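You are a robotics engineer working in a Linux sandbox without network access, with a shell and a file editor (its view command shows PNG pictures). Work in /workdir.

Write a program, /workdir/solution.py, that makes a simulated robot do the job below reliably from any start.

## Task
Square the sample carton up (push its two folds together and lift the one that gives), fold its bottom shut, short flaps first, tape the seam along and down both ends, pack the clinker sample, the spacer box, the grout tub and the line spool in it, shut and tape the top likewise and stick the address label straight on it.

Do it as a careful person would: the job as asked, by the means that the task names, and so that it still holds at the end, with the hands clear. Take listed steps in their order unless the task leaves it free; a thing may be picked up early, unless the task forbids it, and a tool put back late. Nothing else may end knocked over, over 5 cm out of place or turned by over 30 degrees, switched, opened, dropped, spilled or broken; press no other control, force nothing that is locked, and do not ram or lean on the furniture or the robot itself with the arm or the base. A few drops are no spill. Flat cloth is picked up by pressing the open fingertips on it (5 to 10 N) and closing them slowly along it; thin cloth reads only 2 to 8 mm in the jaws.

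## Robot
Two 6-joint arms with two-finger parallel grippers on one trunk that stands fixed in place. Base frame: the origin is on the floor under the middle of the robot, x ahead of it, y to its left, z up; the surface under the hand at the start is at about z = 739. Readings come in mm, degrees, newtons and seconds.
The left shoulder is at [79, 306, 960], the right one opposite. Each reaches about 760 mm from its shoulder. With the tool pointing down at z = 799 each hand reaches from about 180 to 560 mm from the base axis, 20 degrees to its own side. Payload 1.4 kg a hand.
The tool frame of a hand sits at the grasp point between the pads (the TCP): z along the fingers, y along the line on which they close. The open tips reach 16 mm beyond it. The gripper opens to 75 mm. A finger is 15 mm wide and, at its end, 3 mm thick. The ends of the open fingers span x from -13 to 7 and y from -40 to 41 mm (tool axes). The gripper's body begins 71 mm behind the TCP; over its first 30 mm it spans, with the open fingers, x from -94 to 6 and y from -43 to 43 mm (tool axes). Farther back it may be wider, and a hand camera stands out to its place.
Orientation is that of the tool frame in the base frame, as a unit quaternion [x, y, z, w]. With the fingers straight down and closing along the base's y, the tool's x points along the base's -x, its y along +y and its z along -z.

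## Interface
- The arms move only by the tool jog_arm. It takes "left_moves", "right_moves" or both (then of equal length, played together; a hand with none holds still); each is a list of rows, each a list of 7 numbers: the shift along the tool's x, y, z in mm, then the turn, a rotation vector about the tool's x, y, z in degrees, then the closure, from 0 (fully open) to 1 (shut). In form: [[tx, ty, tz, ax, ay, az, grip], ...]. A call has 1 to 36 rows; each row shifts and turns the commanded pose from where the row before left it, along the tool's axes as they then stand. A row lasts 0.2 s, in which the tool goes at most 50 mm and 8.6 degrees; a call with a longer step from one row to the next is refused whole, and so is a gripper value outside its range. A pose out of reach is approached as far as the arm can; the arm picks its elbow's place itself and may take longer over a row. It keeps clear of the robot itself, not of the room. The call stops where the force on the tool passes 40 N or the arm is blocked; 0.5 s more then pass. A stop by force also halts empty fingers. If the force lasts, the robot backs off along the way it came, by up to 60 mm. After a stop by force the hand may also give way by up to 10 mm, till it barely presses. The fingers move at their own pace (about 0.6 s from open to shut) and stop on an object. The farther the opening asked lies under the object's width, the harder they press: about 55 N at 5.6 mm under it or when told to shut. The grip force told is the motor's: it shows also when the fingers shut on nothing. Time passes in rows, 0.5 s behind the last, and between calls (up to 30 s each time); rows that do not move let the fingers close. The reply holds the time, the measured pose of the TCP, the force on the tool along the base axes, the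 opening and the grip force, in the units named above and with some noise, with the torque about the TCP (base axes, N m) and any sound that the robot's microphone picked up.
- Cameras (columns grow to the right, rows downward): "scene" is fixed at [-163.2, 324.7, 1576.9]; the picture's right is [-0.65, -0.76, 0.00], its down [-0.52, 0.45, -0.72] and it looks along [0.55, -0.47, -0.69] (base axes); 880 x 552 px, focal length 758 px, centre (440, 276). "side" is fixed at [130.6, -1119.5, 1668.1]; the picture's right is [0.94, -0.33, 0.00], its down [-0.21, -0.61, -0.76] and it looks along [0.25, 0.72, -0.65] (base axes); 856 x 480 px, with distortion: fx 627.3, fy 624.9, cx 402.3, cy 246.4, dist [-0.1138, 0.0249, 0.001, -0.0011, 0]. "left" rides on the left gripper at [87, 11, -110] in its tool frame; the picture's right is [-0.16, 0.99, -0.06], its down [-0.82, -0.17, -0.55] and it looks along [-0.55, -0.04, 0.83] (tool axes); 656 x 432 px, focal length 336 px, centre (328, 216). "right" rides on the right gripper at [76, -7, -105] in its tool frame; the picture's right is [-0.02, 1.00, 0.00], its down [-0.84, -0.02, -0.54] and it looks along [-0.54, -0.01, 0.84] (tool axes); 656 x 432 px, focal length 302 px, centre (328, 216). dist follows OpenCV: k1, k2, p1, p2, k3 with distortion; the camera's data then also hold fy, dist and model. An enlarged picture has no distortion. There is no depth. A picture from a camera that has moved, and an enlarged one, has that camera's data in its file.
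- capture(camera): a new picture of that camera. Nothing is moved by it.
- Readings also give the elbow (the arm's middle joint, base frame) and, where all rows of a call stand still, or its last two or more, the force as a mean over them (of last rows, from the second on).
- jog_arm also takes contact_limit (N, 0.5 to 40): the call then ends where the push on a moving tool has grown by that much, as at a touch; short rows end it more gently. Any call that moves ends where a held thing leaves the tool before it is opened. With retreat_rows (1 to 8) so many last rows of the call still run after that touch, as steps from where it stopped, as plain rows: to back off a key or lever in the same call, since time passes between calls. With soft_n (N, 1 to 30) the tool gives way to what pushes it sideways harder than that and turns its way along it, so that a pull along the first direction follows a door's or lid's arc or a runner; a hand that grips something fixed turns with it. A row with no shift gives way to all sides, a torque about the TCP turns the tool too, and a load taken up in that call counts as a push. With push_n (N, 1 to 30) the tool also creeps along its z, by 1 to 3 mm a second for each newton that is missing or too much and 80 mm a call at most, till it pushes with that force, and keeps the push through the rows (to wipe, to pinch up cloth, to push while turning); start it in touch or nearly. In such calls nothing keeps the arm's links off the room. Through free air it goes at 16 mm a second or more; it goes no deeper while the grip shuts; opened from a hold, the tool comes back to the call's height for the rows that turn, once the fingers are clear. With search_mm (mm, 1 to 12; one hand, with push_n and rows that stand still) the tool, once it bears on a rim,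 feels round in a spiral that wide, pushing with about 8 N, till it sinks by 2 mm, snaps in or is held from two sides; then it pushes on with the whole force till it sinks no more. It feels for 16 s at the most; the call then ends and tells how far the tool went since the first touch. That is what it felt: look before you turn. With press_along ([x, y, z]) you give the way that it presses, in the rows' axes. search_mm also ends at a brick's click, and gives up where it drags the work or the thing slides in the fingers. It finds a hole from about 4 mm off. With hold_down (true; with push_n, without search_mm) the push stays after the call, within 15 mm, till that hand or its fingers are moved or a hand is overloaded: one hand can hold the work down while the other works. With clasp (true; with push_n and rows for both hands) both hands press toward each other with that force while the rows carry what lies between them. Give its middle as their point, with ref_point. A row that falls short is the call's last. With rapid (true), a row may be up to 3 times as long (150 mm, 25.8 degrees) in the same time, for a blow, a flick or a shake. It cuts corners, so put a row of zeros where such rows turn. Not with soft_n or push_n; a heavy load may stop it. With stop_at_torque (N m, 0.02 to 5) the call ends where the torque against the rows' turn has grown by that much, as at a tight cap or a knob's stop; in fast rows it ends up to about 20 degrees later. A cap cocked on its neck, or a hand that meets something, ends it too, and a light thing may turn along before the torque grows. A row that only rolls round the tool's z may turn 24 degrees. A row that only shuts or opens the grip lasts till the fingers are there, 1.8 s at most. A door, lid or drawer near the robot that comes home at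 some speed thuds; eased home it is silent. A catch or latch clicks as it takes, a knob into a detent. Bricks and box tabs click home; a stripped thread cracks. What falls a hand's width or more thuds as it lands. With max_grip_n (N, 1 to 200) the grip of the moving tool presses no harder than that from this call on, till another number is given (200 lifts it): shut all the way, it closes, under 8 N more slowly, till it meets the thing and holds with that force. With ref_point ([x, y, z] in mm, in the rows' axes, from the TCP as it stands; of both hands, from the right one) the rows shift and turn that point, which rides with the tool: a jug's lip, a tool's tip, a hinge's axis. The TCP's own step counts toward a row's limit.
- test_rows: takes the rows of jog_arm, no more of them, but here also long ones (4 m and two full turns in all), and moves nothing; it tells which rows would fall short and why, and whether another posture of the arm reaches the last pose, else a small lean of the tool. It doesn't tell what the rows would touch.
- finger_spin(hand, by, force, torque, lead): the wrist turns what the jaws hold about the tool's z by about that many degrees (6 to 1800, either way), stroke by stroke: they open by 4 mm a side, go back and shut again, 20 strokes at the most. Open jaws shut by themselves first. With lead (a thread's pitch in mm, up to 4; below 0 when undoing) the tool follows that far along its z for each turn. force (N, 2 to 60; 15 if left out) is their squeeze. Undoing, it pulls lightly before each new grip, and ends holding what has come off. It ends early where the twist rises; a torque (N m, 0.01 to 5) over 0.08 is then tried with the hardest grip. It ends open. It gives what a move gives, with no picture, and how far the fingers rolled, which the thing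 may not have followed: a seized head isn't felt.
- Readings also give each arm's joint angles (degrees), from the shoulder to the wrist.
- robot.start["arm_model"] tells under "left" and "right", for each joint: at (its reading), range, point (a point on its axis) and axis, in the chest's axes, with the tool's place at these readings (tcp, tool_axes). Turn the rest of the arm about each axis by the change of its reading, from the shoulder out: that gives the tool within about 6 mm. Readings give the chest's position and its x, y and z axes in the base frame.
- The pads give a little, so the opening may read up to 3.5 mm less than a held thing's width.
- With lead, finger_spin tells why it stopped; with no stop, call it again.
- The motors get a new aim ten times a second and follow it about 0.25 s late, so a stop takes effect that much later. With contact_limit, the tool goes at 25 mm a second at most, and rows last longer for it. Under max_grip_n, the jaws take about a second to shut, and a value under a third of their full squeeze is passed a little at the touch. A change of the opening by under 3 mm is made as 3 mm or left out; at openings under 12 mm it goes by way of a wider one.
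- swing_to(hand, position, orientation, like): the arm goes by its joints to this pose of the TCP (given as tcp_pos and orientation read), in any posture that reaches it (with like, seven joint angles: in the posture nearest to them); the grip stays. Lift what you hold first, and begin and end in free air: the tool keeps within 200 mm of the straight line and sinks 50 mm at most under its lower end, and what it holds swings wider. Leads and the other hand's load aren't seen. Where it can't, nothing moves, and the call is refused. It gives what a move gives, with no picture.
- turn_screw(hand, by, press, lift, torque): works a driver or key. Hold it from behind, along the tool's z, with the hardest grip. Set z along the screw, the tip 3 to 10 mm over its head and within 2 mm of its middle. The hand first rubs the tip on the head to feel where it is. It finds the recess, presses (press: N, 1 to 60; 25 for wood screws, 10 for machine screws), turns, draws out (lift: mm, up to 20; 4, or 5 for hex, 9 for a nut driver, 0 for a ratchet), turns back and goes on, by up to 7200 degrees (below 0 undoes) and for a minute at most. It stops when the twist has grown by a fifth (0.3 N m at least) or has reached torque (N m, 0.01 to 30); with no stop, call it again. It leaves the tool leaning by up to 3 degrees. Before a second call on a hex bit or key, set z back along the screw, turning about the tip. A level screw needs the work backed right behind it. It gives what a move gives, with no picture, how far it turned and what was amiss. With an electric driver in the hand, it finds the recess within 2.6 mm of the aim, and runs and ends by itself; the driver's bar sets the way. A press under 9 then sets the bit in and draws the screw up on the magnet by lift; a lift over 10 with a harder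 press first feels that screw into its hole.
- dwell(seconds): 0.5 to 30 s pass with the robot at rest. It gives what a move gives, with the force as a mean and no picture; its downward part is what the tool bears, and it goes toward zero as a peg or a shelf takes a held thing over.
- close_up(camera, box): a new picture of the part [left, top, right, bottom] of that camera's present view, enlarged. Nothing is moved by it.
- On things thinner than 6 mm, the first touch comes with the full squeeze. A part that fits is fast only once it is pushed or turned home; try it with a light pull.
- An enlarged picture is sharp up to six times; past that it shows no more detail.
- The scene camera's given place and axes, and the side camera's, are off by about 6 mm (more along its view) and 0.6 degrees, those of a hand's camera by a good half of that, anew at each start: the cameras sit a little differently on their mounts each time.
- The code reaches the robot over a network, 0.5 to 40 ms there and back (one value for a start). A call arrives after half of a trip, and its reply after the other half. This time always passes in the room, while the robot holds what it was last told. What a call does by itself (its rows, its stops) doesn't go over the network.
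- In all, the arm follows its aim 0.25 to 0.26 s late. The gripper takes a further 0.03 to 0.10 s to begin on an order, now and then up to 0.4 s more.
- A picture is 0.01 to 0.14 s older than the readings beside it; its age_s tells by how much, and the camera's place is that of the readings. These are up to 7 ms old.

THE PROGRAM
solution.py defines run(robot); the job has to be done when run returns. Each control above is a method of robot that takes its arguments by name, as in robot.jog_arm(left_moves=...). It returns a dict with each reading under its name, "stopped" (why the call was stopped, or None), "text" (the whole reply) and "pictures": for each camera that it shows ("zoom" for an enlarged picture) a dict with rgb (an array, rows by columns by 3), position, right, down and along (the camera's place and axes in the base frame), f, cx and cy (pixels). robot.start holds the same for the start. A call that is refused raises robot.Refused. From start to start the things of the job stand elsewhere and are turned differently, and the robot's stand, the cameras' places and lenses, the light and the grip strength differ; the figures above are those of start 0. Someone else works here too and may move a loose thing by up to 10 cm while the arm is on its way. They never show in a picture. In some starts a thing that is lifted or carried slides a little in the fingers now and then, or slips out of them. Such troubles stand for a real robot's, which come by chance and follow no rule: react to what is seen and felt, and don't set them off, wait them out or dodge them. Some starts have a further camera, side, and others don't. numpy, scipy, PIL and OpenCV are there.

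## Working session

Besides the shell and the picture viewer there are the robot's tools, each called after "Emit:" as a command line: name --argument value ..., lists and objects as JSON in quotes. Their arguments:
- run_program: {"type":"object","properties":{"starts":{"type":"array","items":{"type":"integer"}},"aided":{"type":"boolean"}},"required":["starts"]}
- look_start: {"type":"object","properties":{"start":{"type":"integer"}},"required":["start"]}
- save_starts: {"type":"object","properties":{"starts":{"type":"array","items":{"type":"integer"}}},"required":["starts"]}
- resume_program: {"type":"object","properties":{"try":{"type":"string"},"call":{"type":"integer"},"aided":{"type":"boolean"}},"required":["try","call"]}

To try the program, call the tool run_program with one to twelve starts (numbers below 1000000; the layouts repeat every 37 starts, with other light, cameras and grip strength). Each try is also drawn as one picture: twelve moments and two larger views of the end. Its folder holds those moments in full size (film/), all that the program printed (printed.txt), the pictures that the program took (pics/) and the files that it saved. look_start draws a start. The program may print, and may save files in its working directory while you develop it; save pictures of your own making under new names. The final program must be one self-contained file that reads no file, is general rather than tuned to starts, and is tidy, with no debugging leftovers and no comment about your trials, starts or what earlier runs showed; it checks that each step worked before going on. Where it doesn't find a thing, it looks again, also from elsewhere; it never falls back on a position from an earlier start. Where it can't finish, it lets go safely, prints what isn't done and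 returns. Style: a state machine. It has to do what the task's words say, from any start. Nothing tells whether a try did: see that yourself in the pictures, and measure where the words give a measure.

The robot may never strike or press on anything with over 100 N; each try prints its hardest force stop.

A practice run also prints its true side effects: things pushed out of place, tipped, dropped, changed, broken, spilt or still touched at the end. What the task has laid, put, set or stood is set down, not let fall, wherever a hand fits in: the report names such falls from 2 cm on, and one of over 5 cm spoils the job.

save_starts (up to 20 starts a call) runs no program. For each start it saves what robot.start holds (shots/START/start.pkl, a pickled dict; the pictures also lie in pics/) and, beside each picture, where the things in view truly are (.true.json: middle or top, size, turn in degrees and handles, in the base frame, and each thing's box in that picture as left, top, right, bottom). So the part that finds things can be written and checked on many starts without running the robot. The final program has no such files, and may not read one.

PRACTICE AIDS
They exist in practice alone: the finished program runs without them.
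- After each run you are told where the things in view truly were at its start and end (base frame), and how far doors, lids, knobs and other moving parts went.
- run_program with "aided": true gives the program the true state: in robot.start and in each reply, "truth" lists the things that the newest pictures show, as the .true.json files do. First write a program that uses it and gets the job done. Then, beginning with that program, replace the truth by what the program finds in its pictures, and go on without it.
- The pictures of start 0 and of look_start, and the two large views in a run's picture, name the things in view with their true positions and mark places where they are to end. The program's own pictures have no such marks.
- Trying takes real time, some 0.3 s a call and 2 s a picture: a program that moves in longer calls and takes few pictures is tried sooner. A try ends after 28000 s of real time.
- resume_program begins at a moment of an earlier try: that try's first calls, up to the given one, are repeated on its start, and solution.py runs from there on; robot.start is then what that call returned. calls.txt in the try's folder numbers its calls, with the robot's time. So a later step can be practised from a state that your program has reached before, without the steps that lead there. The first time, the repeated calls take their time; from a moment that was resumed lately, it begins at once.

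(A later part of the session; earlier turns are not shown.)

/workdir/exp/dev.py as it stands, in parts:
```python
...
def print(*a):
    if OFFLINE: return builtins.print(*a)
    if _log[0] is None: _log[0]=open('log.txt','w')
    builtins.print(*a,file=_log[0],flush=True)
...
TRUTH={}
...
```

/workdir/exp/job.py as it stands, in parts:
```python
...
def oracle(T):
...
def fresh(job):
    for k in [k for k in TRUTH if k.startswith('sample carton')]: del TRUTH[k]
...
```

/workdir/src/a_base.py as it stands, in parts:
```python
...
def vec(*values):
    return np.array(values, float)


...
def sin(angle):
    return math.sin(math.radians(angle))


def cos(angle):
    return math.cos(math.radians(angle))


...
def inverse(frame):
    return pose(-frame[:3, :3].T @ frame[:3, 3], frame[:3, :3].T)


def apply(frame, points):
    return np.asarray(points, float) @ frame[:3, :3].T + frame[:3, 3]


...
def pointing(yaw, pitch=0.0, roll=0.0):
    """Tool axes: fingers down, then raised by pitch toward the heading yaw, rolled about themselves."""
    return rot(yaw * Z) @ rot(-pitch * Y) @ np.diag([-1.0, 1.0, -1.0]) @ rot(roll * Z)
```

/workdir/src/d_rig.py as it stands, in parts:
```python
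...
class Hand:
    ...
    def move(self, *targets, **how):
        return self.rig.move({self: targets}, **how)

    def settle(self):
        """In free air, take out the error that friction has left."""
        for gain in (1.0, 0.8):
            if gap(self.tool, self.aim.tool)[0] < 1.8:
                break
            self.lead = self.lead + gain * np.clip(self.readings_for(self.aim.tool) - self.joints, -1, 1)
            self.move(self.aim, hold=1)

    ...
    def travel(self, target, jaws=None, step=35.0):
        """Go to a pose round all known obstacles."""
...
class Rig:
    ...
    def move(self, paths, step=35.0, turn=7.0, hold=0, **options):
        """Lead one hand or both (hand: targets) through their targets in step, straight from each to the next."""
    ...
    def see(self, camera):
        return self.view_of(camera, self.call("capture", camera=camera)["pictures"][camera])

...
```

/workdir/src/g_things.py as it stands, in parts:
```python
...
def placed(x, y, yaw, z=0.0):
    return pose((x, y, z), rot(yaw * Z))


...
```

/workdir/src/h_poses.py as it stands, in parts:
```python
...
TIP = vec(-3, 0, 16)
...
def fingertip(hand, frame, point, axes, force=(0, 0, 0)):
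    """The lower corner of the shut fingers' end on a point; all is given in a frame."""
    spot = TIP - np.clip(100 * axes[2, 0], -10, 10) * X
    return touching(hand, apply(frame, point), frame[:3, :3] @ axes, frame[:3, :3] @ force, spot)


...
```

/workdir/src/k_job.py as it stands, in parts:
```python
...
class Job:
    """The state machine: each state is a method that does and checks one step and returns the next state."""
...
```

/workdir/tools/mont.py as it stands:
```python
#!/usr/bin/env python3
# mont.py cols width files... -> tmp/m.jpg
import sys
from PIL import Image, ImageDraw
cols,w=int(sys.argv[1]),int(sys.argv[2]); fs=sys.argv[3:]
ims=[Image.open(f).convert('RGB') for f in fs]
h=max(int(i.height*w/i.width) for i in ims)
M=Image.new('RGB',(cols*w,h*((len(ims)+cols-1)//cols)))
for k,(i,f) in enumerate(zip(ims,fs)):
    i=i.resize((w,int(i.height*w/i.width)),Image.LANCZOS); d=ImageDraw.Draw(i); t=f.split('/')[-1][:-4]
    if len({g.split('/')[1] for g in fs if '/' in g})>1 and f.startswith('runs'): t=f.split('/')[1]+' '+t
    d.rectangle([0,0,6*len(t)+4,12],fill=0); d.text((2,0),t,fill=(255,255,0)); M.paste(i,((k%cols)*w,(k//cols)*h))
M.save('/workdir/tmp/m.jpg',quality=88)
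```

```bash
cd /workdir && cat src/c_view.py src/f_find.py exp/dev.py; cat tools/mk.sh tools/last.sh
```

```text
# ---------------------------------------------------------------- pictures

def camera_pose(picture):
    axes = np.column_stack([picture["right"], picture["down"], picture["along"]])
    return pose(picture["position"], Rotation.from_matrix(axes).as_matrix())


class View:
    """A picture without distortion, with its camera's pose as told and as it truly is."""

    def __init__(self, camera, picture, frame, arms):
        self.camera, self.told = camera, camera_pose(picture)
        self.rgb, self.f, self.centre = np.asarray(picture["rgb"]), picture["f"], vec(picture["cx"], picture["cy"]) - 0.5
        if picture.get("dist") is not None:
            lens, plain = (np.array([[self.f, 0, self.centre[0]], [0, fy, self.centre[1]], [0, 0, 1]])
                           for fy in (picture.get("fy", self.f), self.f))
            self.rgb = cv2.undistort(self.rgb, lens, np.array(picture["dist"], float), None, plain)
        self.place(frame, arms)

    def project(self, points):
        local = (points - self.frame[:3, 3]) @ self.frame[:3, :3]
        depth = local[..., 2:]
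        return np.where(depth > 20, self.centre + self.f * local[..., :2] / np.maximum(depth, 20), -1000.0)

    def place(self, frame, arms):
        """Set the true pose and find the pixels that no arm covers."""
        self.frame = frame
        covered = np.zeros(self.rgb.shape[:2], np.uint8)
        ring = np.array([(cos(a), sin(a), 0) for a in range(0, 360, 30)])
        for part in arms:
            for *centre, radius in carried(inverse(self.frame), part):
                if norm(centre) > radius + 25 and centre[2] > 0:
                    rim = centre + (radius + 9) * ring @ axes_zx(centre, X + 0.1 * Y).T
                    pixels = self.centre + self.f * rim[:, :2] / np.maximum(rim[:, 2:], 3)
                    cv2.fillConvexPoly(covered, cv2.convexHull(pixels.astype(np.int32)), 1)
        covered[:3] = covered[-3:] = covered[:, :3] = covered[:, -3:] = 1
        self.open = 1 - covered

    def shows(self, points):
        return sample(self.open, self.project(points), cv2.INTER_NEAREST) > 0

    def colours(self, points):
        return sample(self.rgb, self.project(points))

    def scale(self, points):
        """Millimetres that a pixel covers at these points."""
        return np.maximum((points - self.frame[:3, 3]) @ self.frame[:3, 2], 20) / self.f


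def sample(image, pixels, how=cv2.INTER_LINEAR):
    grid = np.asarray(pixels, np.float32).reshape(len(pixels), -1, 2)
    return cv2.remap(image, grid, None, how, borderMode=cv2.BORDER_REPLICATE).reshape(pixels.shape[:-1] + image.shape[2:])


def bench_grid(height, pitch):
    """Points over the whole bench at one height; rows run along x, columns along y."""
    x, y = np.meshgrid(np.arange(170, 800, pitch), np.arange(-900, 460, pitch), indexing="ij")
    return np.dstack([x, y, np.full(x.shape, float(height))])


# ---------------------------------------------------------------- finding things

COLOURS = {  # hue, its tolerance, least and most saturation, least and most brightness
    "blue": (212, 30, 0.3, 1.2, 0.15, 1.2), "green": (135, 40, 0.3, 1.2, 0.1, 1.2),
    "yellow": (52, 14, 0.55, 1.2, 0.4, 1.2), "orange": (27, 15, 0.45, 1.2, 0.35, 1.2),
    "red": (0, 15, 0.55, 1.2, 0.3, 1.2), "brick": (355, 24, 0.25, 0.75, 0.15, 0.9),
    "white": (0, 999, -0.2, 0.28, 0.55, 1.2), "dark": (0, 999, -0.2, 0.45, -0.2, 0.48),
}


def likeness(rgb, colour):
    """How well pixels match a named colour, from 0 to 1."""
    hue, tolerance, *limits = COLOURS[colour]
    h, s, v = cv2.cvtColor(np.float32(rgb).reshape(-1, 1, 3) / 255, cv2.COLOR_RGB2HSV)[:, 0].T
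    inside = np.min([s - limits[0], limits[1] - s, v - limits[2], limits[3] - v], axis=0)
    return (np.exp(-(wrap(h - hue) / tolerance) ** 4 / 2) * np.clip(0.5 + inside / 0.16, 0, 1)).reshape(rgb.shape[:-1])


def contrasts(rgb):
    """Colours in a space where equal steps are about equally telling."""
    mix = np.float32([[0.33, 0.33, 0.33], [1.4, -1.4, 0], [0.45, 0.45, -0.9]])
    return cv2.transform(cv2.log(np.float32(rgb).reshape(len(rgb), -1, 3) + 30), mix).reshape(rgb.shape)


def edge_marks(block, spacing):
    """Points along a block's edges, in units of its half size, and the edges' directions there."""
    if block.rounding:
        angles = np.linspace(0, 360, max(8, int(8 * block.rounding / spacing)), endpoint=False)
        return np.array([[(cos(a), sin(a), z), (-sin(a), cos(a), 0)] for z in (-1, 1) for a in angles]).swapaxes(0, 1)
    marks = []
    for axis, half in enumerate(block.half):
        count = int(2 * half / spacing)
        marks += [[np.roll(((2 * k + 1) / count - 1, *corner), axis), np.roll(X, axis)]
                  for corner in itertools.product((-1, 1), repeat=2) for k in range(count)]
    return np.reshape(marks, (-1, 2, 3)).swapaxes(0, 1)


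def from_above(views, height):
    """The bench at one height as seen from straight above: a grid of points and the views' median colour at each."""
    grid = bench_grid(height, 2)
    layers = np.full((len(views), *grid.shape), 999, np.int16)
    for layer, view in zip(layers, views):
        seen = view.shows(grid) & (view.scale(grid) < 2.4)
        layer[seen] = view.colours(grid)[seen]
    middle = np.maximum((layers < 999).sum(0) - 1, 0) // 2
    return grid, np.take_along_axis(np.sort(layers, axis=0), middle[None], 0)[0] % 999


def scan(shape, sizes, yaws, views, allowed):
    """The likeliest places (x, y, yaw) of a shape, by the outline and the colours of its top."""
    blocks = shape(0, 0, 0, *sizes)
    tops = [np.abs(block.frame[2, :3]) @ block.half + block.frame[2, 3] for block in blocks]
    blocks = [block for block, top in zip(blocks, tops) if top > max(tops) - 14]
    grid, picture = from_above(views, max(tops) - 2)
    along_x, along_y = np.gradient(cv2.GaussianBlur(contrasts(picture), (0, 0), 0.8), axis=(0, 1))
    edges = ((along_x + 1j * along_y) ** 2).sum(2) / ((along_x ** 2 + along_y ** 2).sum(2) + 0.025 ** 2)
    edges = [cv2.GaussianBlur(np.float32(part), (0, 0), 1.5) for part in (edges.real, edges.imag)]
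    outline, directions, patches = [], [], []
    for block in blocks:
        marks, along = edge_marks(block, 3)
        up = marks @ block.frame[2, :3] > 0.95
        outline.append(apply(block.frame, marks[up] * block.half))
        directions.append(along[up] @ block.frame[:2, :3].T @ (1, 1j))
        if block.colour:
            patches.append((apply(block.frame, 0.83 * marks[up] * block.half), likeness(picture, block.colour)))

    def gathered(field, points, weights, yaw):
        cells = np.rint(points @ rot(yaw * Z)[:2].T / 2).astype(int)
        reach = np.abs(cells).max()
        kernel = np.zeros((2 * reach + 1, 2 * reach + 1), np.float32)
        np.add.at(kernel, tuple((cells + reach).T), weights / len(points))
        return cv2.filter2D(np.float32(field), -1, kernel, borderType=cv2.BORDER_CONSTANT)

    scores = []
    for yaw in yaws:
        across = -(np.concatenate(directions) * complex(cos(yaw), sin(yaw))) ** 2
        score = sum(gathered(part, np.vstack(outline), weights, yaw) for part, weights in zip(edges, (across.real, across.imag)))
        for points, field in patches:
            score *= 0.05 + gathered(field, points, 1.0, yaw)
        scores.append(score)
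    best, places = np.max(scores, axis=0) * allowed(grid), []
    least = 0.6 * best.max()
    while len(places) < 3 and best.max() > least:
        cell = np.unravel_index(best.argmax(), best.shape)
        places.append((*grid[cell][:2], yaws[np.argmax([score[cell] for score in scores])]))
        best[np.linalg.norm(grid - grid[cell], axis=2) < 25] = 0
    return places


def in_sight(view, points, blocks):
    seen = view.shows(points)
    for block in blocks:
        seen &= ~block.hides(points, view.frame[:3, 3])
    return seen


def edge_profiles(view, pixels, along, across, reach):
    """For each pixel, how clearly an edge of its direction shows at each step across it, from 0 to 1."""
    steps = np.arange(-reach - 1, reach + 2, dtype=np.float32)[:, None]
    lines = np.float32(pixels)[:, None] + steps * np.float32(across)[:, None]
    changes = []
    for offset in (-4, -2, 0, 2, 4):
        colours = contrasts(sample(view.rgb, lines + offset * np.float32(along)[:, None]))
        changes.append(colours[:, 2:] - colours[:, :-2])
    strength = np.sqrt((np.mean(changes, axis=0) ** 2).sum(2))
    peaks = (strength == ndimage.maximum_filter1d(strength, 3)) * sample(view.open, lines[:, 1:-1], cv2.INTER_NEAREST)
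    doubt = 0.025 ** 2 + 4 * np.median(strength, axis=1, keepdims=True) ** 2 + 3 * np.var(changes, axis=0).sum(2)
    return peaks * strength ** 2 / (strength ** 2 + doubt)


def fit(shape, guess, spread, views, others=()):
    """The parameters near a guess at which a shape's edges lie best on the views' edges, and how well (0 to 1)."""
    random = np.random.default_rng(0)
    guess, spread = np.asarray(guess, float), np.asarray(spread, float)
    free = np.diag(spread)[spread > 0]
    marks = [edge_marks(block, 16) for block in shape(*guess)]

    def points_at(x):
        return np.vstack([apply(block.frame, mark[0] * block.half) for block, mark in zip(shape(*(guess + x @ free)), marks)])

    x, scatter, quality = np.zeros(len(free)), np.eye(len(free)), 0.0
    for _ in range(3):
        blocks, points = shape(*(guess + x @ free)), points_at(x)
        directions = np.vstack([mark[1] @ block.frame[:3, :3].T for block, mark in zip(blocks, marks)])
        moved = np.array([points + directions] + [points_at(x + 0.01 * e) for e in np.eye(len(x))])
        parts = []
        for view in views:
            pixels = view.project(points)
            shifts = view.project(moved) - pixels
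            seen = in_sight(view, points, [*blocks, *others]) & (np.linalg.norm(shifts[0], axis=1) * view.scale(points) > 0.3)
            if seen.any():
                step = np.maximum(1, 0.8 / view.scale(points[seen]))[:, None]
                along = unit(shifts[0, seen])
                across = along[:, ::-1] * (1, -1)
                parts.append(((view, pixels[seen], along * step, across * step), (shifts[1:, seen] * across / step).sum(2) / 0.01))
        if not parts:
            break
        slopes = np.hstack([part[1] for part in parts])
        reach = int(np.clip(2.5 * np.linalg.norm(scatter @ slopes, axis=0).max(), 14, 60))
        profiles = np.vstack([edge_profiles(*part[0], reach) for part in parts])
        middles = np.arange(len(profiles)) * profiles.shape[1] + reach
        shift, scatter = np.zeros(len(x)), np.vstack([scatter, 0.15 * np.eye(len(x))])
        for _ in range(7):
            width = 2 * int(np.clip(0.35 * np.linalg.norm(scatter @ slopes, axis=0).mean(), 1, 6)) + 1
            soft = ndimage.uniform_filter1d(ndimage.maximum_filter1d(profiles, width), width)
            soft[:, [0, -1]] = 0
            trials = shift + random.normal(size=(400, len(scatter))) @ scatter
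            offsets = np.clip(np.rint(trials @ slopes), -reach, reach).astype(int)
            hits = soft.ravel()[middles + offsets].sum(1)
            best = trials[np.argsort(((x + trials) ** 2).sum(1) - hits)[:30]]
            shift, quality = best.mean(0), hits.max() / (len(profiles) + 5)
            scatter = 1.2 * (best - shift) / math.sqrt(len(best))
        x += shift
    return guess + x @ free, quality

# ---- dev harness
np.set_printoptions(precision=1, suppress=True, linewidth=200)
import pickle, builtins, os, time, sys, io, zlib, base64
OFFLINE=os.path.exists('tools/mk.sh')
_log=[None]; CALL0=0; STATE=None
def print(*a):
    if OFFLINE: return builtins.print(*a)
    if _log[0] is None: _log[0]=open('log.txt','w')
    builtins.print(*a,file=_log[0],flush=True)
def I(v): return '('+' '.join(str(int(round(x))) for x in v)+')'
class _P(pickle.Pickler):
    def persistent_id(s,o):
        if isinstance(o,type) or callable(o):
            n=getattr(o,'__name__',None)
            if n in globals() and globals()[n] is o and getattr(o,'__module__',None)==__name__: return n
class _U(pickle.Unpickler):
    def persistent_load(s,n): return globals()[n]
def dumps(o): b=io.BytesIO(); _P(b).dump(o); return b.getvalue()
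def loads(b): return _U(io.BytesIO(b)).load()
def save(n,o):
    if not OFFLINE: open(n+'.pkl','wb').write(zlib.compress(dumps(o),1))
def load(p): return loads(zlib.decompress(open(p,'rb').read()))
TRUTH={}
_call=Rig.call
def call(self,c,**k):
    r=_call(self,c,**k)
    for t in r.get('truth',[]): TRUTH[t['name']]=t
    self.last=r.get('truth',[])
    for key,v in r.items():
        if 'leant' in key or 'out of reach' in key: print('   >> #',self.robot._n+CALL0-1,key,v)
    return r
Rig.call=call
def guarded(f):
    def run(robot):
        try: f(robot)
        except Exception as e:
            if OFFLINE: raise
            import traceback; print(''.join(traceback.format_exc().splitlines(True)[-9:]))
    return run
def overlay(v,blocks,size=330,pad=1.25,others=()):
    P=np.vstack([apply(b.frame,edge_marks(b,7)[0]*b.half) for b in blocks]); u=v.project(P); ok=u[:,0]>-999
    if not ok.any(): return np.zeros((size,size,3),np.uint8)
    w=np.clip(u[ok],0,v.rgb.shape[1::-1]); c=(w.min(0)+w.max(0))/2; r=max(20,(w.max(0)-w.min(0)).max()/2*pad); k=size/2/r
    im=cv2.warpAffine(v.rgb,np.array([[k,0,size/2-k*c[0]],[0,k,size/2-k*c[1]]]),(size,size))
    for p in u[in_sight(v,P,[*blocks,*others])]: cv2.circle(im,tuple(np.rint((p-c)*k+size/2).astype(int).tolist()),1,(0,255,255),-1)
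    return im
def sheet(ims,name,cols=4):
    ims=list(ims); ims+=[ims[0]*0]*(-len(ims)%cols); cv2.imwrite(name,np.vstack([np.hstack(ims[i:i+cols]) for i in range(0,len(ims),cols)])[...,::-1])
#!/bin/bash
# usage: [STOP=state] mk.sh : builds solution.py from src/*.py + dev logging
cd /workdir; (cat src/*.py exp/dev.py exp/job.py "$@"; [ -n "$STOP" ] && echo "STOP='$STOP'"; echo "run=guarded(run)") > solution.py; python3 -m py_compile solution.py && echo built
#!/bin/bash
cd /workdir; d=$(ls -d runs/* | tail -1); cat $d/log.txt; f=$(ls $d/*.png | grep -v film); rm -f tmp/m.jpg; [ -n "$f" ] && python3 tools/mont.py ${1:-4} ${2:-420} $f
```

View /workdir/runs/059_start0/p01_trouble.png

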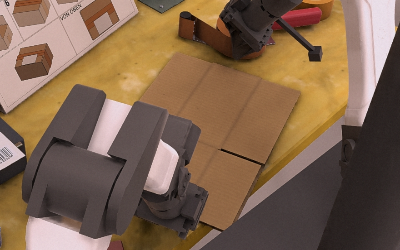

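```bash
cd /workdir && ls runs | tr '\n' ' ' | cut -c1-1500; echo; ls old old/*; tail -22 runs/059_start0/calls.txt | cut -c1-330; cat runs/015*/log.txt 2>/dev/null | head -40 | cut -c1-200
```

```text
003_start1 004_start35 005_start35 006_start8 007_start35 008_start35 009_start35 010_start12 011_start4 012_start4 013_start4 014_start4 015_start4 016_start4 017_start4 018_start4 019_start4 020_start4 021_start4 022_start4 023_start4 024_start4 025_start4 026_start4 027_start4 028_start4 029_start4 030_start4 031_start4 032_start4 033_start4 034_start4 035_start4 036_start4 037_start4 038_start4 039_start4 040_start4 041_start4 042_start4 043_start4 044_start4 045_start4 046_start4 047_start4 048_start4 049_start4 050_start4 051_start4 052_start4 053_start4 054_start4 055_start4 056_start23 056_start3 056_start8 058_start111 058_start112 058_start113 058_start116 058_start117 058_start118 059_start0 059_start22 059_start36 

old/sol_e28.py

old:
exp
exp2
sol_e28.py
src

old/exp:
common.py
e1.py
e10.py
e11.py
e12.py
e13.py
e14.py
e15.py
e16.py
e17.py
e18.py
e19.py
e2.py
e20.py
e21.py
e22.py
e23.py
e24.py
e25.py
e26.py
e27.py
e28.py
e3.py
e4.py
e5.py
e6.py
e7.py
e8.py
e9.py
fl.py
gun.py
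lk.py
pv.py
sq.py
tipm.py

old/exp2:
common.py
e1.py
e10.py
e11.py
e12.py
e13.py
e14.py
e15.py
e16.py
e17.py
e18.py
e19.py
e2.py
e20.py
e21.py
e22.py
e23.py
e24.py
e25.py
e26.py
e27.py
e28.py
e3.py
e4.py
e5.py
e6.py
e7.py
e8.py
e9.py
fl.py
gun.py
lk.py
pv.py
sq.py
tipm.py

old/src:
a_base.py
b_arm.py
c_rig.py
124 163.9 s jog_arm
125 163.9 s test_rows
126 165.4 s jog_arm
127 165.5 s test_rows
128 167.2 s jog_arm
129 167.2 s capture
130 167.2 s test_rows
131 168.9 s jog_arm
132 168.9 s capture
133 169.0 s test_rows
134 171.7 s jog_arm
135 171.7 s capture
136 171.7 s test_rows
137 173.7 s jog_arm
138 173.7 s capture
139 173.7 s test_rows
140 175.6 s jog_arm
141 175.6 s capture
142 175.7 s test_rows
143 177.2 s jog_arm
144 177.2 s close_up
145 177.2 s close_up
push L [-115.     0.8] (-11 5) R [263.1   0.7] (10 0) W 2.0 0
push L [-114.1    2. ] (-15 4) R [260.3   1.9] (17 -1) W 2.0 0
push L [-112.2    2.7] (-23 7) R [257.2  12.8] (22 1) W 6.8 0
push L [-110.9    3.4] (-29 8) R [253.8  21.4] (28 5) W 10.0 0
ease L [-116.4    0.6] (-4 2) R [259.9  44.4] (6 -1) W 9.0 4
a90 L [-121.3   -0.1] (-1 3) R [118.3 139.3] (2 0) W 81.8 2
back L [-121.3   -0.2] (-1 3) R [259.2  64.1] (-1 0) W 24.4 0
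wait L [-121.3   -0.2] (-1 3) R [259.1  64.2] (-1 0) W 24.4 0
a110 L [-121.5   -0.4] (-2 4) R [ 69.  130.4] (2 1) W 105.1 1
back L [-121.4   -0.3] (-1 4) R [259.   64.3] (0 1) W 40.9 0
wait L [-121.4   -0.3] (-2 3) R [258.9  64.4] (-1 0) W 40.9 0
a130 L [-121.9   -0.4] (-2 0) R [ 37.5 105.9] (4 2) W 133.5 5
back L [-121.9   -0.4] (-1 2) R [259.5  64.5] (0 0) W 72.6 0
wait L [-121.9   -0.4] (-1 2) R [259.3  64.6] (-1 0) W 72.6 0
```

```bash
cd /workdir
cat > exp/t1.py <<'EOF'
def square(self):
    x,y,yaw=self.scene.carton.place
    folds=placed(x,y,yaw-90); L,R=self.rig.hands; rig=self.rig
    def tip(h): return apply(inverse(folds)@h.tool,TIP)
    def W():
        fresh(self); rig.see('scene'); B,th,F=oracle(TRUTH)
        if B is None: return '?'
        D=inverse(folds)@B; d=vec(sin(th),-cos(th),0); l=apply(D,110*Y-80*d); r=apply(D,-110*Y+80*d)
        return 'W%.0f[%.0f %.0f|%.0f %.0f]'%(th,l[2],tip(L)[2]-zl,r[2],tip(R)[2]-z0)
    la=pointing(0,35,-90)
    L.travel(fingertip(L,folds,(-124,0,80),la),0); L.move(fingertip(L,folds,(-124,0,15),la)); L.settle()
    L.move(fingertip(L,folds,(-124,0,1.7),la,(0,0,-3)),step=5,hold=2); print('left table',tip(L)); zl=tip(L)[2]-6*sin(35)
    R.travel(fingertip(R,folds,(284,0,80),pointing(0,0,-90)),0); xr=284
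    for pitch,h in ((0,2),(25,10.5),(25,8),(25,12.5),(16,10),(35,10.5),(10,10)):
        ra=pointing(0,-pitch,-90)
        R.move(fingertip(R,folds,(xr,0,20),ra),step=12); R.settle()
        R.move(fingertip(R,folds,(xr,0,1),ra,(0,0,-3)),step=5,hold=2); t=tip(R); z0=t[2]-6*sin(pitch)
        R.move(fingertip(R,folds,(xr,0,z0+h),ra),step=5); R.settle()
        R.move(fingertip(R,folds,(267,0,z0+h),ra,(-2,0,0)),step=4,hold=2)
        l,r=tip(L),tip(R); out=[W()]
        for F in (6,9,12,15,18,22,26):
            rig.move({L:[fingertip(L,folds,l,la,(F,0,-3-F/5))],R:[fingertip(R,folds,r+0.45*(F-2)*Z,ra,(-F,0,0))]},step=7)
            out.append('%d:'%F+W())
            if LAST['th']>3.5: break
        print(pitch,h,'table',t,'contact',l,r,*out)
        for F in (F*0.6,F*0.3,0):
            rig.move({L:[fingertip(L,folds,l,la,(F,0,-3-F/5))],R:[fingertip(R,folds,r,ra,(-F,0,0))]},step=7)
        xr=r[0]+12; R.move(fingertip(R,folds,(xr,0,12),ra),step=7); print('   rest',W())
    return None
Job.square=square; Job.clear=lambda self: self.square
EOF
tools/mk.sh exp/t1.py
```

```text
built
```

Emit:
run_program --starts '[4]' --aided true

```text
start 4: the program ran to its end; ended at 334 s after 416 calls; force stops 0; side effects: sample carton back is still touched; sample carton left is still touched; picture: runs/060_start4/film.png
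truly, at the start (base frame, mm): sample carton middle [358.0, -124.0, 737.0], turned -82.0 degrees; clinker sample middle [323.0, 127.0, 747.0], turned -91.0 degrees; sample carton inside top [314.0, -130.0, 818.0], turned -82.0 degrees; spacer box middle [471.0, 233.0, 753.0], turned 93.0 degrees; grout tub middle [590.0, 248.0, 753.0], turned -60.0 degrees; line spool middle [436.0, 146.0, 752.0], turned -93.0 degrees; address label middle [537.0, 104.0, 810.0], turned -95.0 degrees; sample carton left bottom flap middle [268.0, -107.0, 743.0], turned to 0.0 degrees (shut 90.0, open 0.0); sample carton left wall middle [354.0, -94.0, 743.0], turned to 2.0 degrees (shut 90.0, open 0.0); sample carton front bottom flap middle [268.0, -137.0, 737.0], turned to 0.0 degrees (shut 90.0, open 0.0); sample carton left top flap middle [441.0, -82.0, 743.0], turned to 0.0 degrees (shut 90.0, open 0.0); sample carton front top flap middle [449.0, -112.0, 737.0], turned to 0.0 degrees (shut 90.0, open 0.0); sample carton back bottom flap middle [290.0, -295.0, 746.0], turned to 0.0 degrees (shut 90.0, open 0.0); sample carton back wall middle [380.0, -283.0, 746.0], turned to 178.0 degrees (shut 90.0, open 0.0); sample carton right bottom flap middle [298.0, -325.0, 739.0], turned to -0.0 degrees (shut 90.0, open 0.0); sample carton right wall middle [385.0, -313.0, 739.0], turned to 2.0 degrees (shut 90.0, open 0.0)
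truly, at the end (base frame, mm): sample carton middle [366.0, -140.0, 737.0], turned -85.0 degrees; clinker sample middle [323.0, 127.0, 747.0], turned -91.0 degrees; sample carton inside top [322.0, -144.0, 818.0], turned -85.0 degrees; spacer box middle [471.0, 233.0, 753.0], turned 93.0 degrees; grout tub middle [590.0, 248.0, 753.0], turned -60.0 degrees; line spool middle [436.0, 146.0, 752.0], turned -93.0 degrees; address label middle [537.0, 104.0, 810.0], turned -95.0 degrees; sample carton right wall middle [384.0, -329.0, 739.0], turned to 2.0 degrees (shut 90.0, open 0.0); sample carton left wall middle [363.0, -110.0, 743.0], turned to 2.0 degrees (shut 90.0, open 0.0); sample carton back wall middle [381.0, -299.0, 746.0], turned to 178.0 degrees (shut 90.0, open 0.0); sample carton left bottom flap middle [276.0, -118.0, 743.0], turned to 0.0 degrees (shut 90.0, open 0.0); sample carton right top flap middle [471.0, -321.0, 739.0], turned to 0.0 degrees (shut 90.0, open 0.0); sample carton right bottom flap middle [297.0, -337.0, 739.0], turned to 0.0 degrees (shut 90.0, open 0.0); sample carton left top flap middle [451.0, -102.0, 743.0], turned to 0.0 degrees (shut 90.0, open 0.0); sample carton back top flap middle [472.0, -290.0, 746.0], turned to 0.0 degrees (shut 90.0, open 0.0); sample carton front bottom flap middle [275.0, -148.0, 737.0], turned to 0.0 degrees (shut 90.0, open 0.0)
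truly, parts that move: sample carton left bottom flap turns from 90 (shut) to 0 (open) degrees: 0 at the start, 0 to 0 on the way, 0 at the end; sample carton left wall turns from 90 (shut) to 0 (open) degrees: 2 at the start, 2 to 5.2 on the way, 2 at the end; sample carton front bottom flap turns from 90 (shut) to 0 (open) degrees: 0 at the start, 0 to 0.1 on the way, 0 at the end; sample carton left top flap turns from 90 (shut) to 0 (open) degrees: 0 at the start, 0 to 0 on the way, 0 at the end; sample carton front top flap turns from 90 (shut) to 0 (open) degrees: 0 at the start, 0 to 0.1 on the way, 0.1 at the end; sample carton back bottom flap turns from 90 (shut) to 0 (open) degrees: 0 at the start, 0 to 0 on the way, 0 at the end; sample carton back wall turns from 90 (shut) to 0 (open) degrees: 178 at the start, 174.8 to 178 on the way, 178 at the end; sample carton right bottom flap turns from 90 (shut) to 0 (open) degrees: -0 at the start, -0 to -0 on the way, 0 at the end
```

```bash
cd /workdir && tools/last.sh
```

```text
1 SURVEY
  gauge (-1 -1 0) -0.3 resid 1.0 W (520, -185, 32) ['scene', 'side']
left table [-127.5   -1.1    0.7]
0 2 table [282.9  -1.4  -0.3] contact [-127.5   -1.1    0.7] [258.1  -3.    0.7] W2[4 3|9 1] 6:W2[3 4|10 2] 9:W2[4 4|11 2] 12:W2[3 4|12 4] 15:W2[3 5|14 5] 18:W2[4 5|15 7] 22:W5[4 5|18 10]
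   rest W2[4 3|9 11]
25 10.5 table [271.3   0.3   0.7] contact [-127.8   -0.7    0.1] [255.3  -2.7  11.1] W2[4 3|9 13] 6:W2[4 5|9 22] 9:W2[8 10|6 30] 12:W2[3 17|9 38] 15:W2[3 26|9 48] 18:W2[3 36|9 58] 22:W2[4 50|9 71] 26:W2[4 62|9 86]
   rest W2[6 2|8 15]
25 8 table [272.2   1.9   7.5] contact [-120.4    1.7   -0.2] [258.6  -2.5  17.9] W2[4 2|9 13] 6:W2[3 4|9 23] 9:W2[3 10|9 30] 12:W2[3 18|9 39] 15:W2[3 25|9 48] 18:W2[3 35|9 57] 22:W2[4 49|9 72] 26:W2[4 64|9 84]
   rest W2[6 3|7 7]
25 12.5 table [273.4   2.5   7.1] contact [-109.5    4.1    0.4] [256.2  -2.7  19.4] W2[4 3|9 15] 6:W2[3 4|9 25] 9:W2[3 9|9 32] 12:W2[3 20|9 41] 15:W2[3 27|9 50] 18:W2[4 36|9 60] 22:W2[4 51|9 73] 26:W2[4 66|9 88]
   rest W2[3 10|9 9]
16 10 table [269.2  -0.1  11.9] contact [-94.6   8.    6.9] [256.8  -4.5  22. ] W2[3 10|9 12] 6:W2[3 13|9 18] 9:W2[3 18|9 24] 12:W2[3 27|9 32] 15:W2[4 34|9 39] 18:W2[4 44|9 48] 22:W2[4 57|9 59] 26:W2[4 72|9 73]
   rest W2[3 10|9 3]
35 10.5 table [272.6   2.8  12.5] contact [-85.9   9.    7.6] [255.7  -2.9  23.7] W2[3 10|9 15] 6:W2[3 12|9 28] 9:W2[3 17|9 36] 12:W2[4 25|9 46] 15:W2[4 33|9 56] 18:W2[4 43|9 67] 22:W2[4 58|9 78] 26:W2[4 73|9 94]
   rest W2[4 10|9 6]
10 10 table [267.9  -2.7  11.2] contact [-77.5   9.4   7.5] [254.7  -2.8  21.9] W2[3 10|9 12] 6:W2[3 12|9 17] 9:W2[3 19|9 21] 12:W2[3 28|9 27] 15:W2[4 35|9 34] 18:W2[4 43|9 40] 22:W2[4 59|9 51] 26:W2[4 74|9 63]
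   rest W2[3 11|9 3]
```

```bash
cd /workdir && cat > exp/t1.py <<'EOF'
def square(self):
    x,y,yaw=self.scene.carton.place
    folds=placed(x,y,yaw-90); L,R=self.rig.hands; rig=self.rig
    def tip(h): return apply(inverse(folds)@h.tool,TIP)
    def W():
        fresh(self); rig.see('scene'); B,th,F=oracle(TRUTH)
        if B is None: return '?'
        D=inverse(folds)@B; d=vec(sin(th),-cos(th),0); l=apply(D,110*Y-80*d); r=apply(D,-110*Y+80*d); LAST['r']=r; LAST['l']=l
        return 'W%.0f[%.0f %.0f|%.0f %.0f]'%(th,l[2],tip(L)[2]-zl,r[2],tip(R)[2]-z0)
    la=pointing(0,35,-90)
    L.travel(fingertip(L,folds,(-120,0,80),la),0)
    R.travel(fingertip(R,folds,(284,0,80),pointing(0,0,-90)),0); xl=-110
    for pitch,h,lift in ((25,9.5,0),(25,9.5,0.3),(16,9.5,0.3),(16,7.5,0.5),(10,8,0.5),(10,3,0.5),(-8,3,0.5)):
        L.move(fingertip(L,folds,(xl-9,0,15),la),step=8); L.settle()
        L.move(fingertip(L,folds,(xl-9,0,0),la),fingertip(L,folds,(xl-9,0,1),la,(0,0,-3)),step=5,hold=2); zl=tip(L)[2]-6*sin(35)
        ra=pointing(0,-pitch,-90); xr=xl+394
        R.move(fingertip(R,folds,(xr,0,20),ra),step=12); R.settle()
        R.move(fingertip(R,folds,(xr,0,1),ra,(0,0,-3)),step=5,hold=2); t=tip(R); z0=t[2]-6*sin(max(0,pitch))
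        R.move(fingertip(R,folds,(xr,0,z0+h),ra),step=5); R.settle()
        R.move(fingertip(R,folds,(tip(L)[0]+383,0,z0+h),ra),step=4,hold=2)
        l,r=tip(L),tip(R); out=[W()]; print(pitch,h,lift,'table',t,'contact',l-LAST['l'],r-LAST['r'])
        for F in (3,6,9,12,15,18,22):
            rig.move({L:[fingertip(L,folds,l,la,(F,0,-3-F/5))],R:[fingertip(R,folds,r+lift*F*Z,ra,(-F,0,0))]},step=7)
            out.append('%d:'%F+W())
            if LAST['th']>3.5 or tip(R)[2]-z0>LAST['r'][2]+7: break
        print('   ',*out)
        for F in (F*0.6,F*0.3,0):
            rig.move({L:[fingertip(L,folds,l,la,(F,0,-3-F/5))],R:[fingertip(R,folds,r,ra,(-F,0,0))]},step=7)
        R.move(fingertip(R,folds,(xr,0,25),ra),step=7); W(); xl=LAST['l'][0]
    return None
Job.square=square; Job.clear=lambda self: self.square
EOF
tools/mk.sh exp/t1.py
```

```text
built
```

Emit:
run_program --starts '[4]' --aided true

```text
start 4: the program ran to its end; ended at 330 s after 415 calls; force stops 0; side effects: sample carton left is still touched; picture: runs/061_start4/film.png
truly, at the start (base frame, mm): sample carton middle [358.0, -124.0, 737.0], turned -82.0 degrees; clinker sample middle [323.0, 127.0, 747.0], turned -91.0 degrees; sample carton inside top [314.0, -130.0, 818.0], turned -82.0 degrees; spacer box middle [471.0, 233.0, 753.0], turned 93.0 degrees; grout tub middle [590.0, 248.0, 753.0], turned -60.0 degrees; line spool middle [436.0, 146.0, 752.0], turned -93.0 degrees; address label middle [537.0, 104.0, 810.0], turned -95.0 degrees; sample carton left bottom flap middle [268.0, -107.0, 743.0], turned to 0.0 degrees (shut 90.0, open 0.0); sample carton left wall middle [354.0, -94.0, 743.0], turned to 2.0 degrees (shut 90.0, open 0.0); sample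 carton front bottom flap middle [268.0, -137.0, 737.0], turned to 0.0 degrees (shut 90.0, open 0.0); sample carton left top flap middle [441.0, -82.0, 743.0], turned to 0.0 degrees (shut 90.0, open 0.0); sample carton front top flap middle [449.0, -112.0, 737.0], turned to 0.0 degrees (shut 90.0, open 0.0); sample carton back bottom flap middle [290.0, -295.0, 746.0], turned to 0.0 degrees (shut 90.0, open 0.0); sample carton back wall middle [380.0, -283.0, 746.0], turned to 178.0 degrees (shut 90.0, open 0.0); sample carton right bottom flap middle [298.0, -325.0, 739.0], turned to -0.0 degrees (shut 90.0, open 0.0); sample carton right wall middle [385.0, -313.0, 739.0], turned to 2.0 degrees (shut 90.0, open 0.0)
truly, at the end (base frame, mm): sample carton middle [351.0, -64.0, 737.0], turned -82.0 degrees; clinker sample middle [323.0, 128.0, 747.0], turned -91.0 degrees; sample carton inside top [307.0, -70.0, 818.0], turned -82.0 degrees; spacer box middle [471.0, 233.0, 753.0], turned 93.0 degrees; grout tub middle [590.0, 248.0, 753.0], turned -60.0 degrees; line spool middle [436.0, 146.0, 752.0], turned -93.0 degrees; address label middle [537.0, 104.0, 810.0], turned -95.0 degrees; sample carton left wall middle [347.0, -34.0, 743.0], turned to 2.0 degrees (shut 90.0, open 0.0); sample carton right wall middle [376.0, -253.0, 739.0], turned to 2.0 degrees (shut 90.0, open 0.0); sample carton left bottom flap middle [260.0, -46.0, 743.0], turned to 0.0 degrees (shut 90.0, open 0.0); sample carton left top flap middle [434.0, -23.0, 743.0], turned to 0.0 degrees (shut 90.0, open 0.0); sample carton back wall middle [372.0, -223.0, 746.0], turned to 178.0 degrees (shut 90.0, open 0.0); sample carton right bottom flap middle [289.0, -264.0, 739.0], turned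 to -0.0 degrees (shut 90.0, open 0.0); sample carton right top flap middle [463.0, -241.0, 739.0], turned to -0.0 degrees (shut 90.0, open 0.0); sample carton front bottom flap middle [261.0, -76.0, 737.0], turned to 0.0 degrees (shut 90.0, open 0.0); sample carton front top flap middle [442.0, -52.0, 737.0], turned to 0.0 degrees (shut 90.0, open 0.0)
truly, parts that move: sample carton left bottom flap turns from 90 (shut) to 0 (open) degrees: 0 at the start, 0 to 0 on the way, 0 at the end; sample carton left wall turns from 90 (shut) to 0 (open) degrees: 2 at the start, 2 to 5.1 on the way, 2 at the end; sample carton front bottom flap turns from 90 (shut) to 0 (open) degrees: 0 at the start, 0 to 0 on the way, 0 at the end; sample carton left top flap turns from 90 (shut) to 0 (open) degrees: 0 at the start, 0 to 0 on the way, 0 at the end; sample carton front top flap turns from 90 (shut) to 0 (open) degrees: 0 at the start, 0 to 0 on the way, 0 at the end; sample carton back bottom flap turns from 90 (shut) to 0 (open) degrees: 0 at the start, 0 to 0 on the way, 0 at the end; sample carton back wall turns from 90 (shut) to 0 (open) degrees: 178 at the start, 174.9 to 178 on the way, 178 at the end; sample carton right bottom flap turns from 90 (shut) to 0 (open) degrees: -0 at the start, -0 to -0 on the way, -0 at the end
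```

```bash
cd /workdir && tools/last.sh
```

```text
1 SURVEY
  gauge (-1 -1 0) -0.3 resid 0.6 W (520, -185, 32) ['scene', 'side']
25 9.5 0 table [286.8   1.7   0.8] contact [-2.9 -1.  -2.9] [ 1.1  1.5 -2.6]
    W2[4 3|9 8] 3:W2[4 4|9 10] 6:W2[4 4|9 10] 9:W2[4 5|9 10] 12:W2[4 5|9 10] 15:W2[4 6|9 10] 18:W2[4 6|9 10] 22:W2[4 6|9 11]
25 9.5 0.3 table [275.6   0.5   0.4] contact [-3.6 -1.7 -2.7] [ 0.6  3.3 -1.9]
    W2[4 3|9 9] 3:W2[3 4|12 14] 6:W2[4 5|12 13] 9:W3[3 5|11 14] 12:W3[4 4|13 15] 15:W4[4 5|15 17]
16 9.5 0.3 table [264.7  -0.4  -0.2] contact [-3.8 -1.5 -2.8] [ 1.4  1.9 -0.2]
    W2[4 3|9 10] 3:W2[4 4|11 13] 6:W2[4 4|13 14] 9:W2[4 4|12 15] 12:W4[4 5|14 16]
16 7.5 0.5 table [256.9   0.8  -0.2] contact [-3.  -3.5 -2.8] [ 1.7  1.5 -2.1]
    W2[4 3|9 9] 3:W2[4 4|11 12] 6:W2[4 4|12 14] 9:W2[3 5|14 16] 12:W4[3 5|15 17]
10 8 0.5 table [248.1  -0.1  -0.1] contact [-2.9 -2.3 -2.8] [ 1.3  0.2 -1.8]
    W2[4 3|9 8] 3:W2[3 4|10 11] 6:W2[4 4|11 12] 9:W2[4 4|12 14] 12:W3[4 5|15 16] 15:W5[4 5|18 19]
10 3 0.5 table [237.1   0.1  -0.1] contact [-2.4 -1.4 -0.6] [ 1.2 -1.  -7.2]
    W2[4 3|9 3] 3:W2[4 3|10 4] 6:W2[4 4|10 5] 9:W2[3 4|13 8] 12:W2[3 5|14 8] 15:W2[4 5|16 10] 18:W2[3 5|19 14] 22:W2[4 5|20 15]
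-8 3 0.5 table [229.5  -3.6  -0.1] contact [-0.5 -1.   2.8] [ 4.4 -0.1 -5.9]
    W2[3 3|9 3] 3:W2[3 4|10 4] 6:W2[4 5|11 5] 9:W2[3 5|12 6] 12:W2[3 5|14 7] 15:W2[4 6|15 10] 18:W2[3 6|18 11] 22:W2[3 6|19 13]
```

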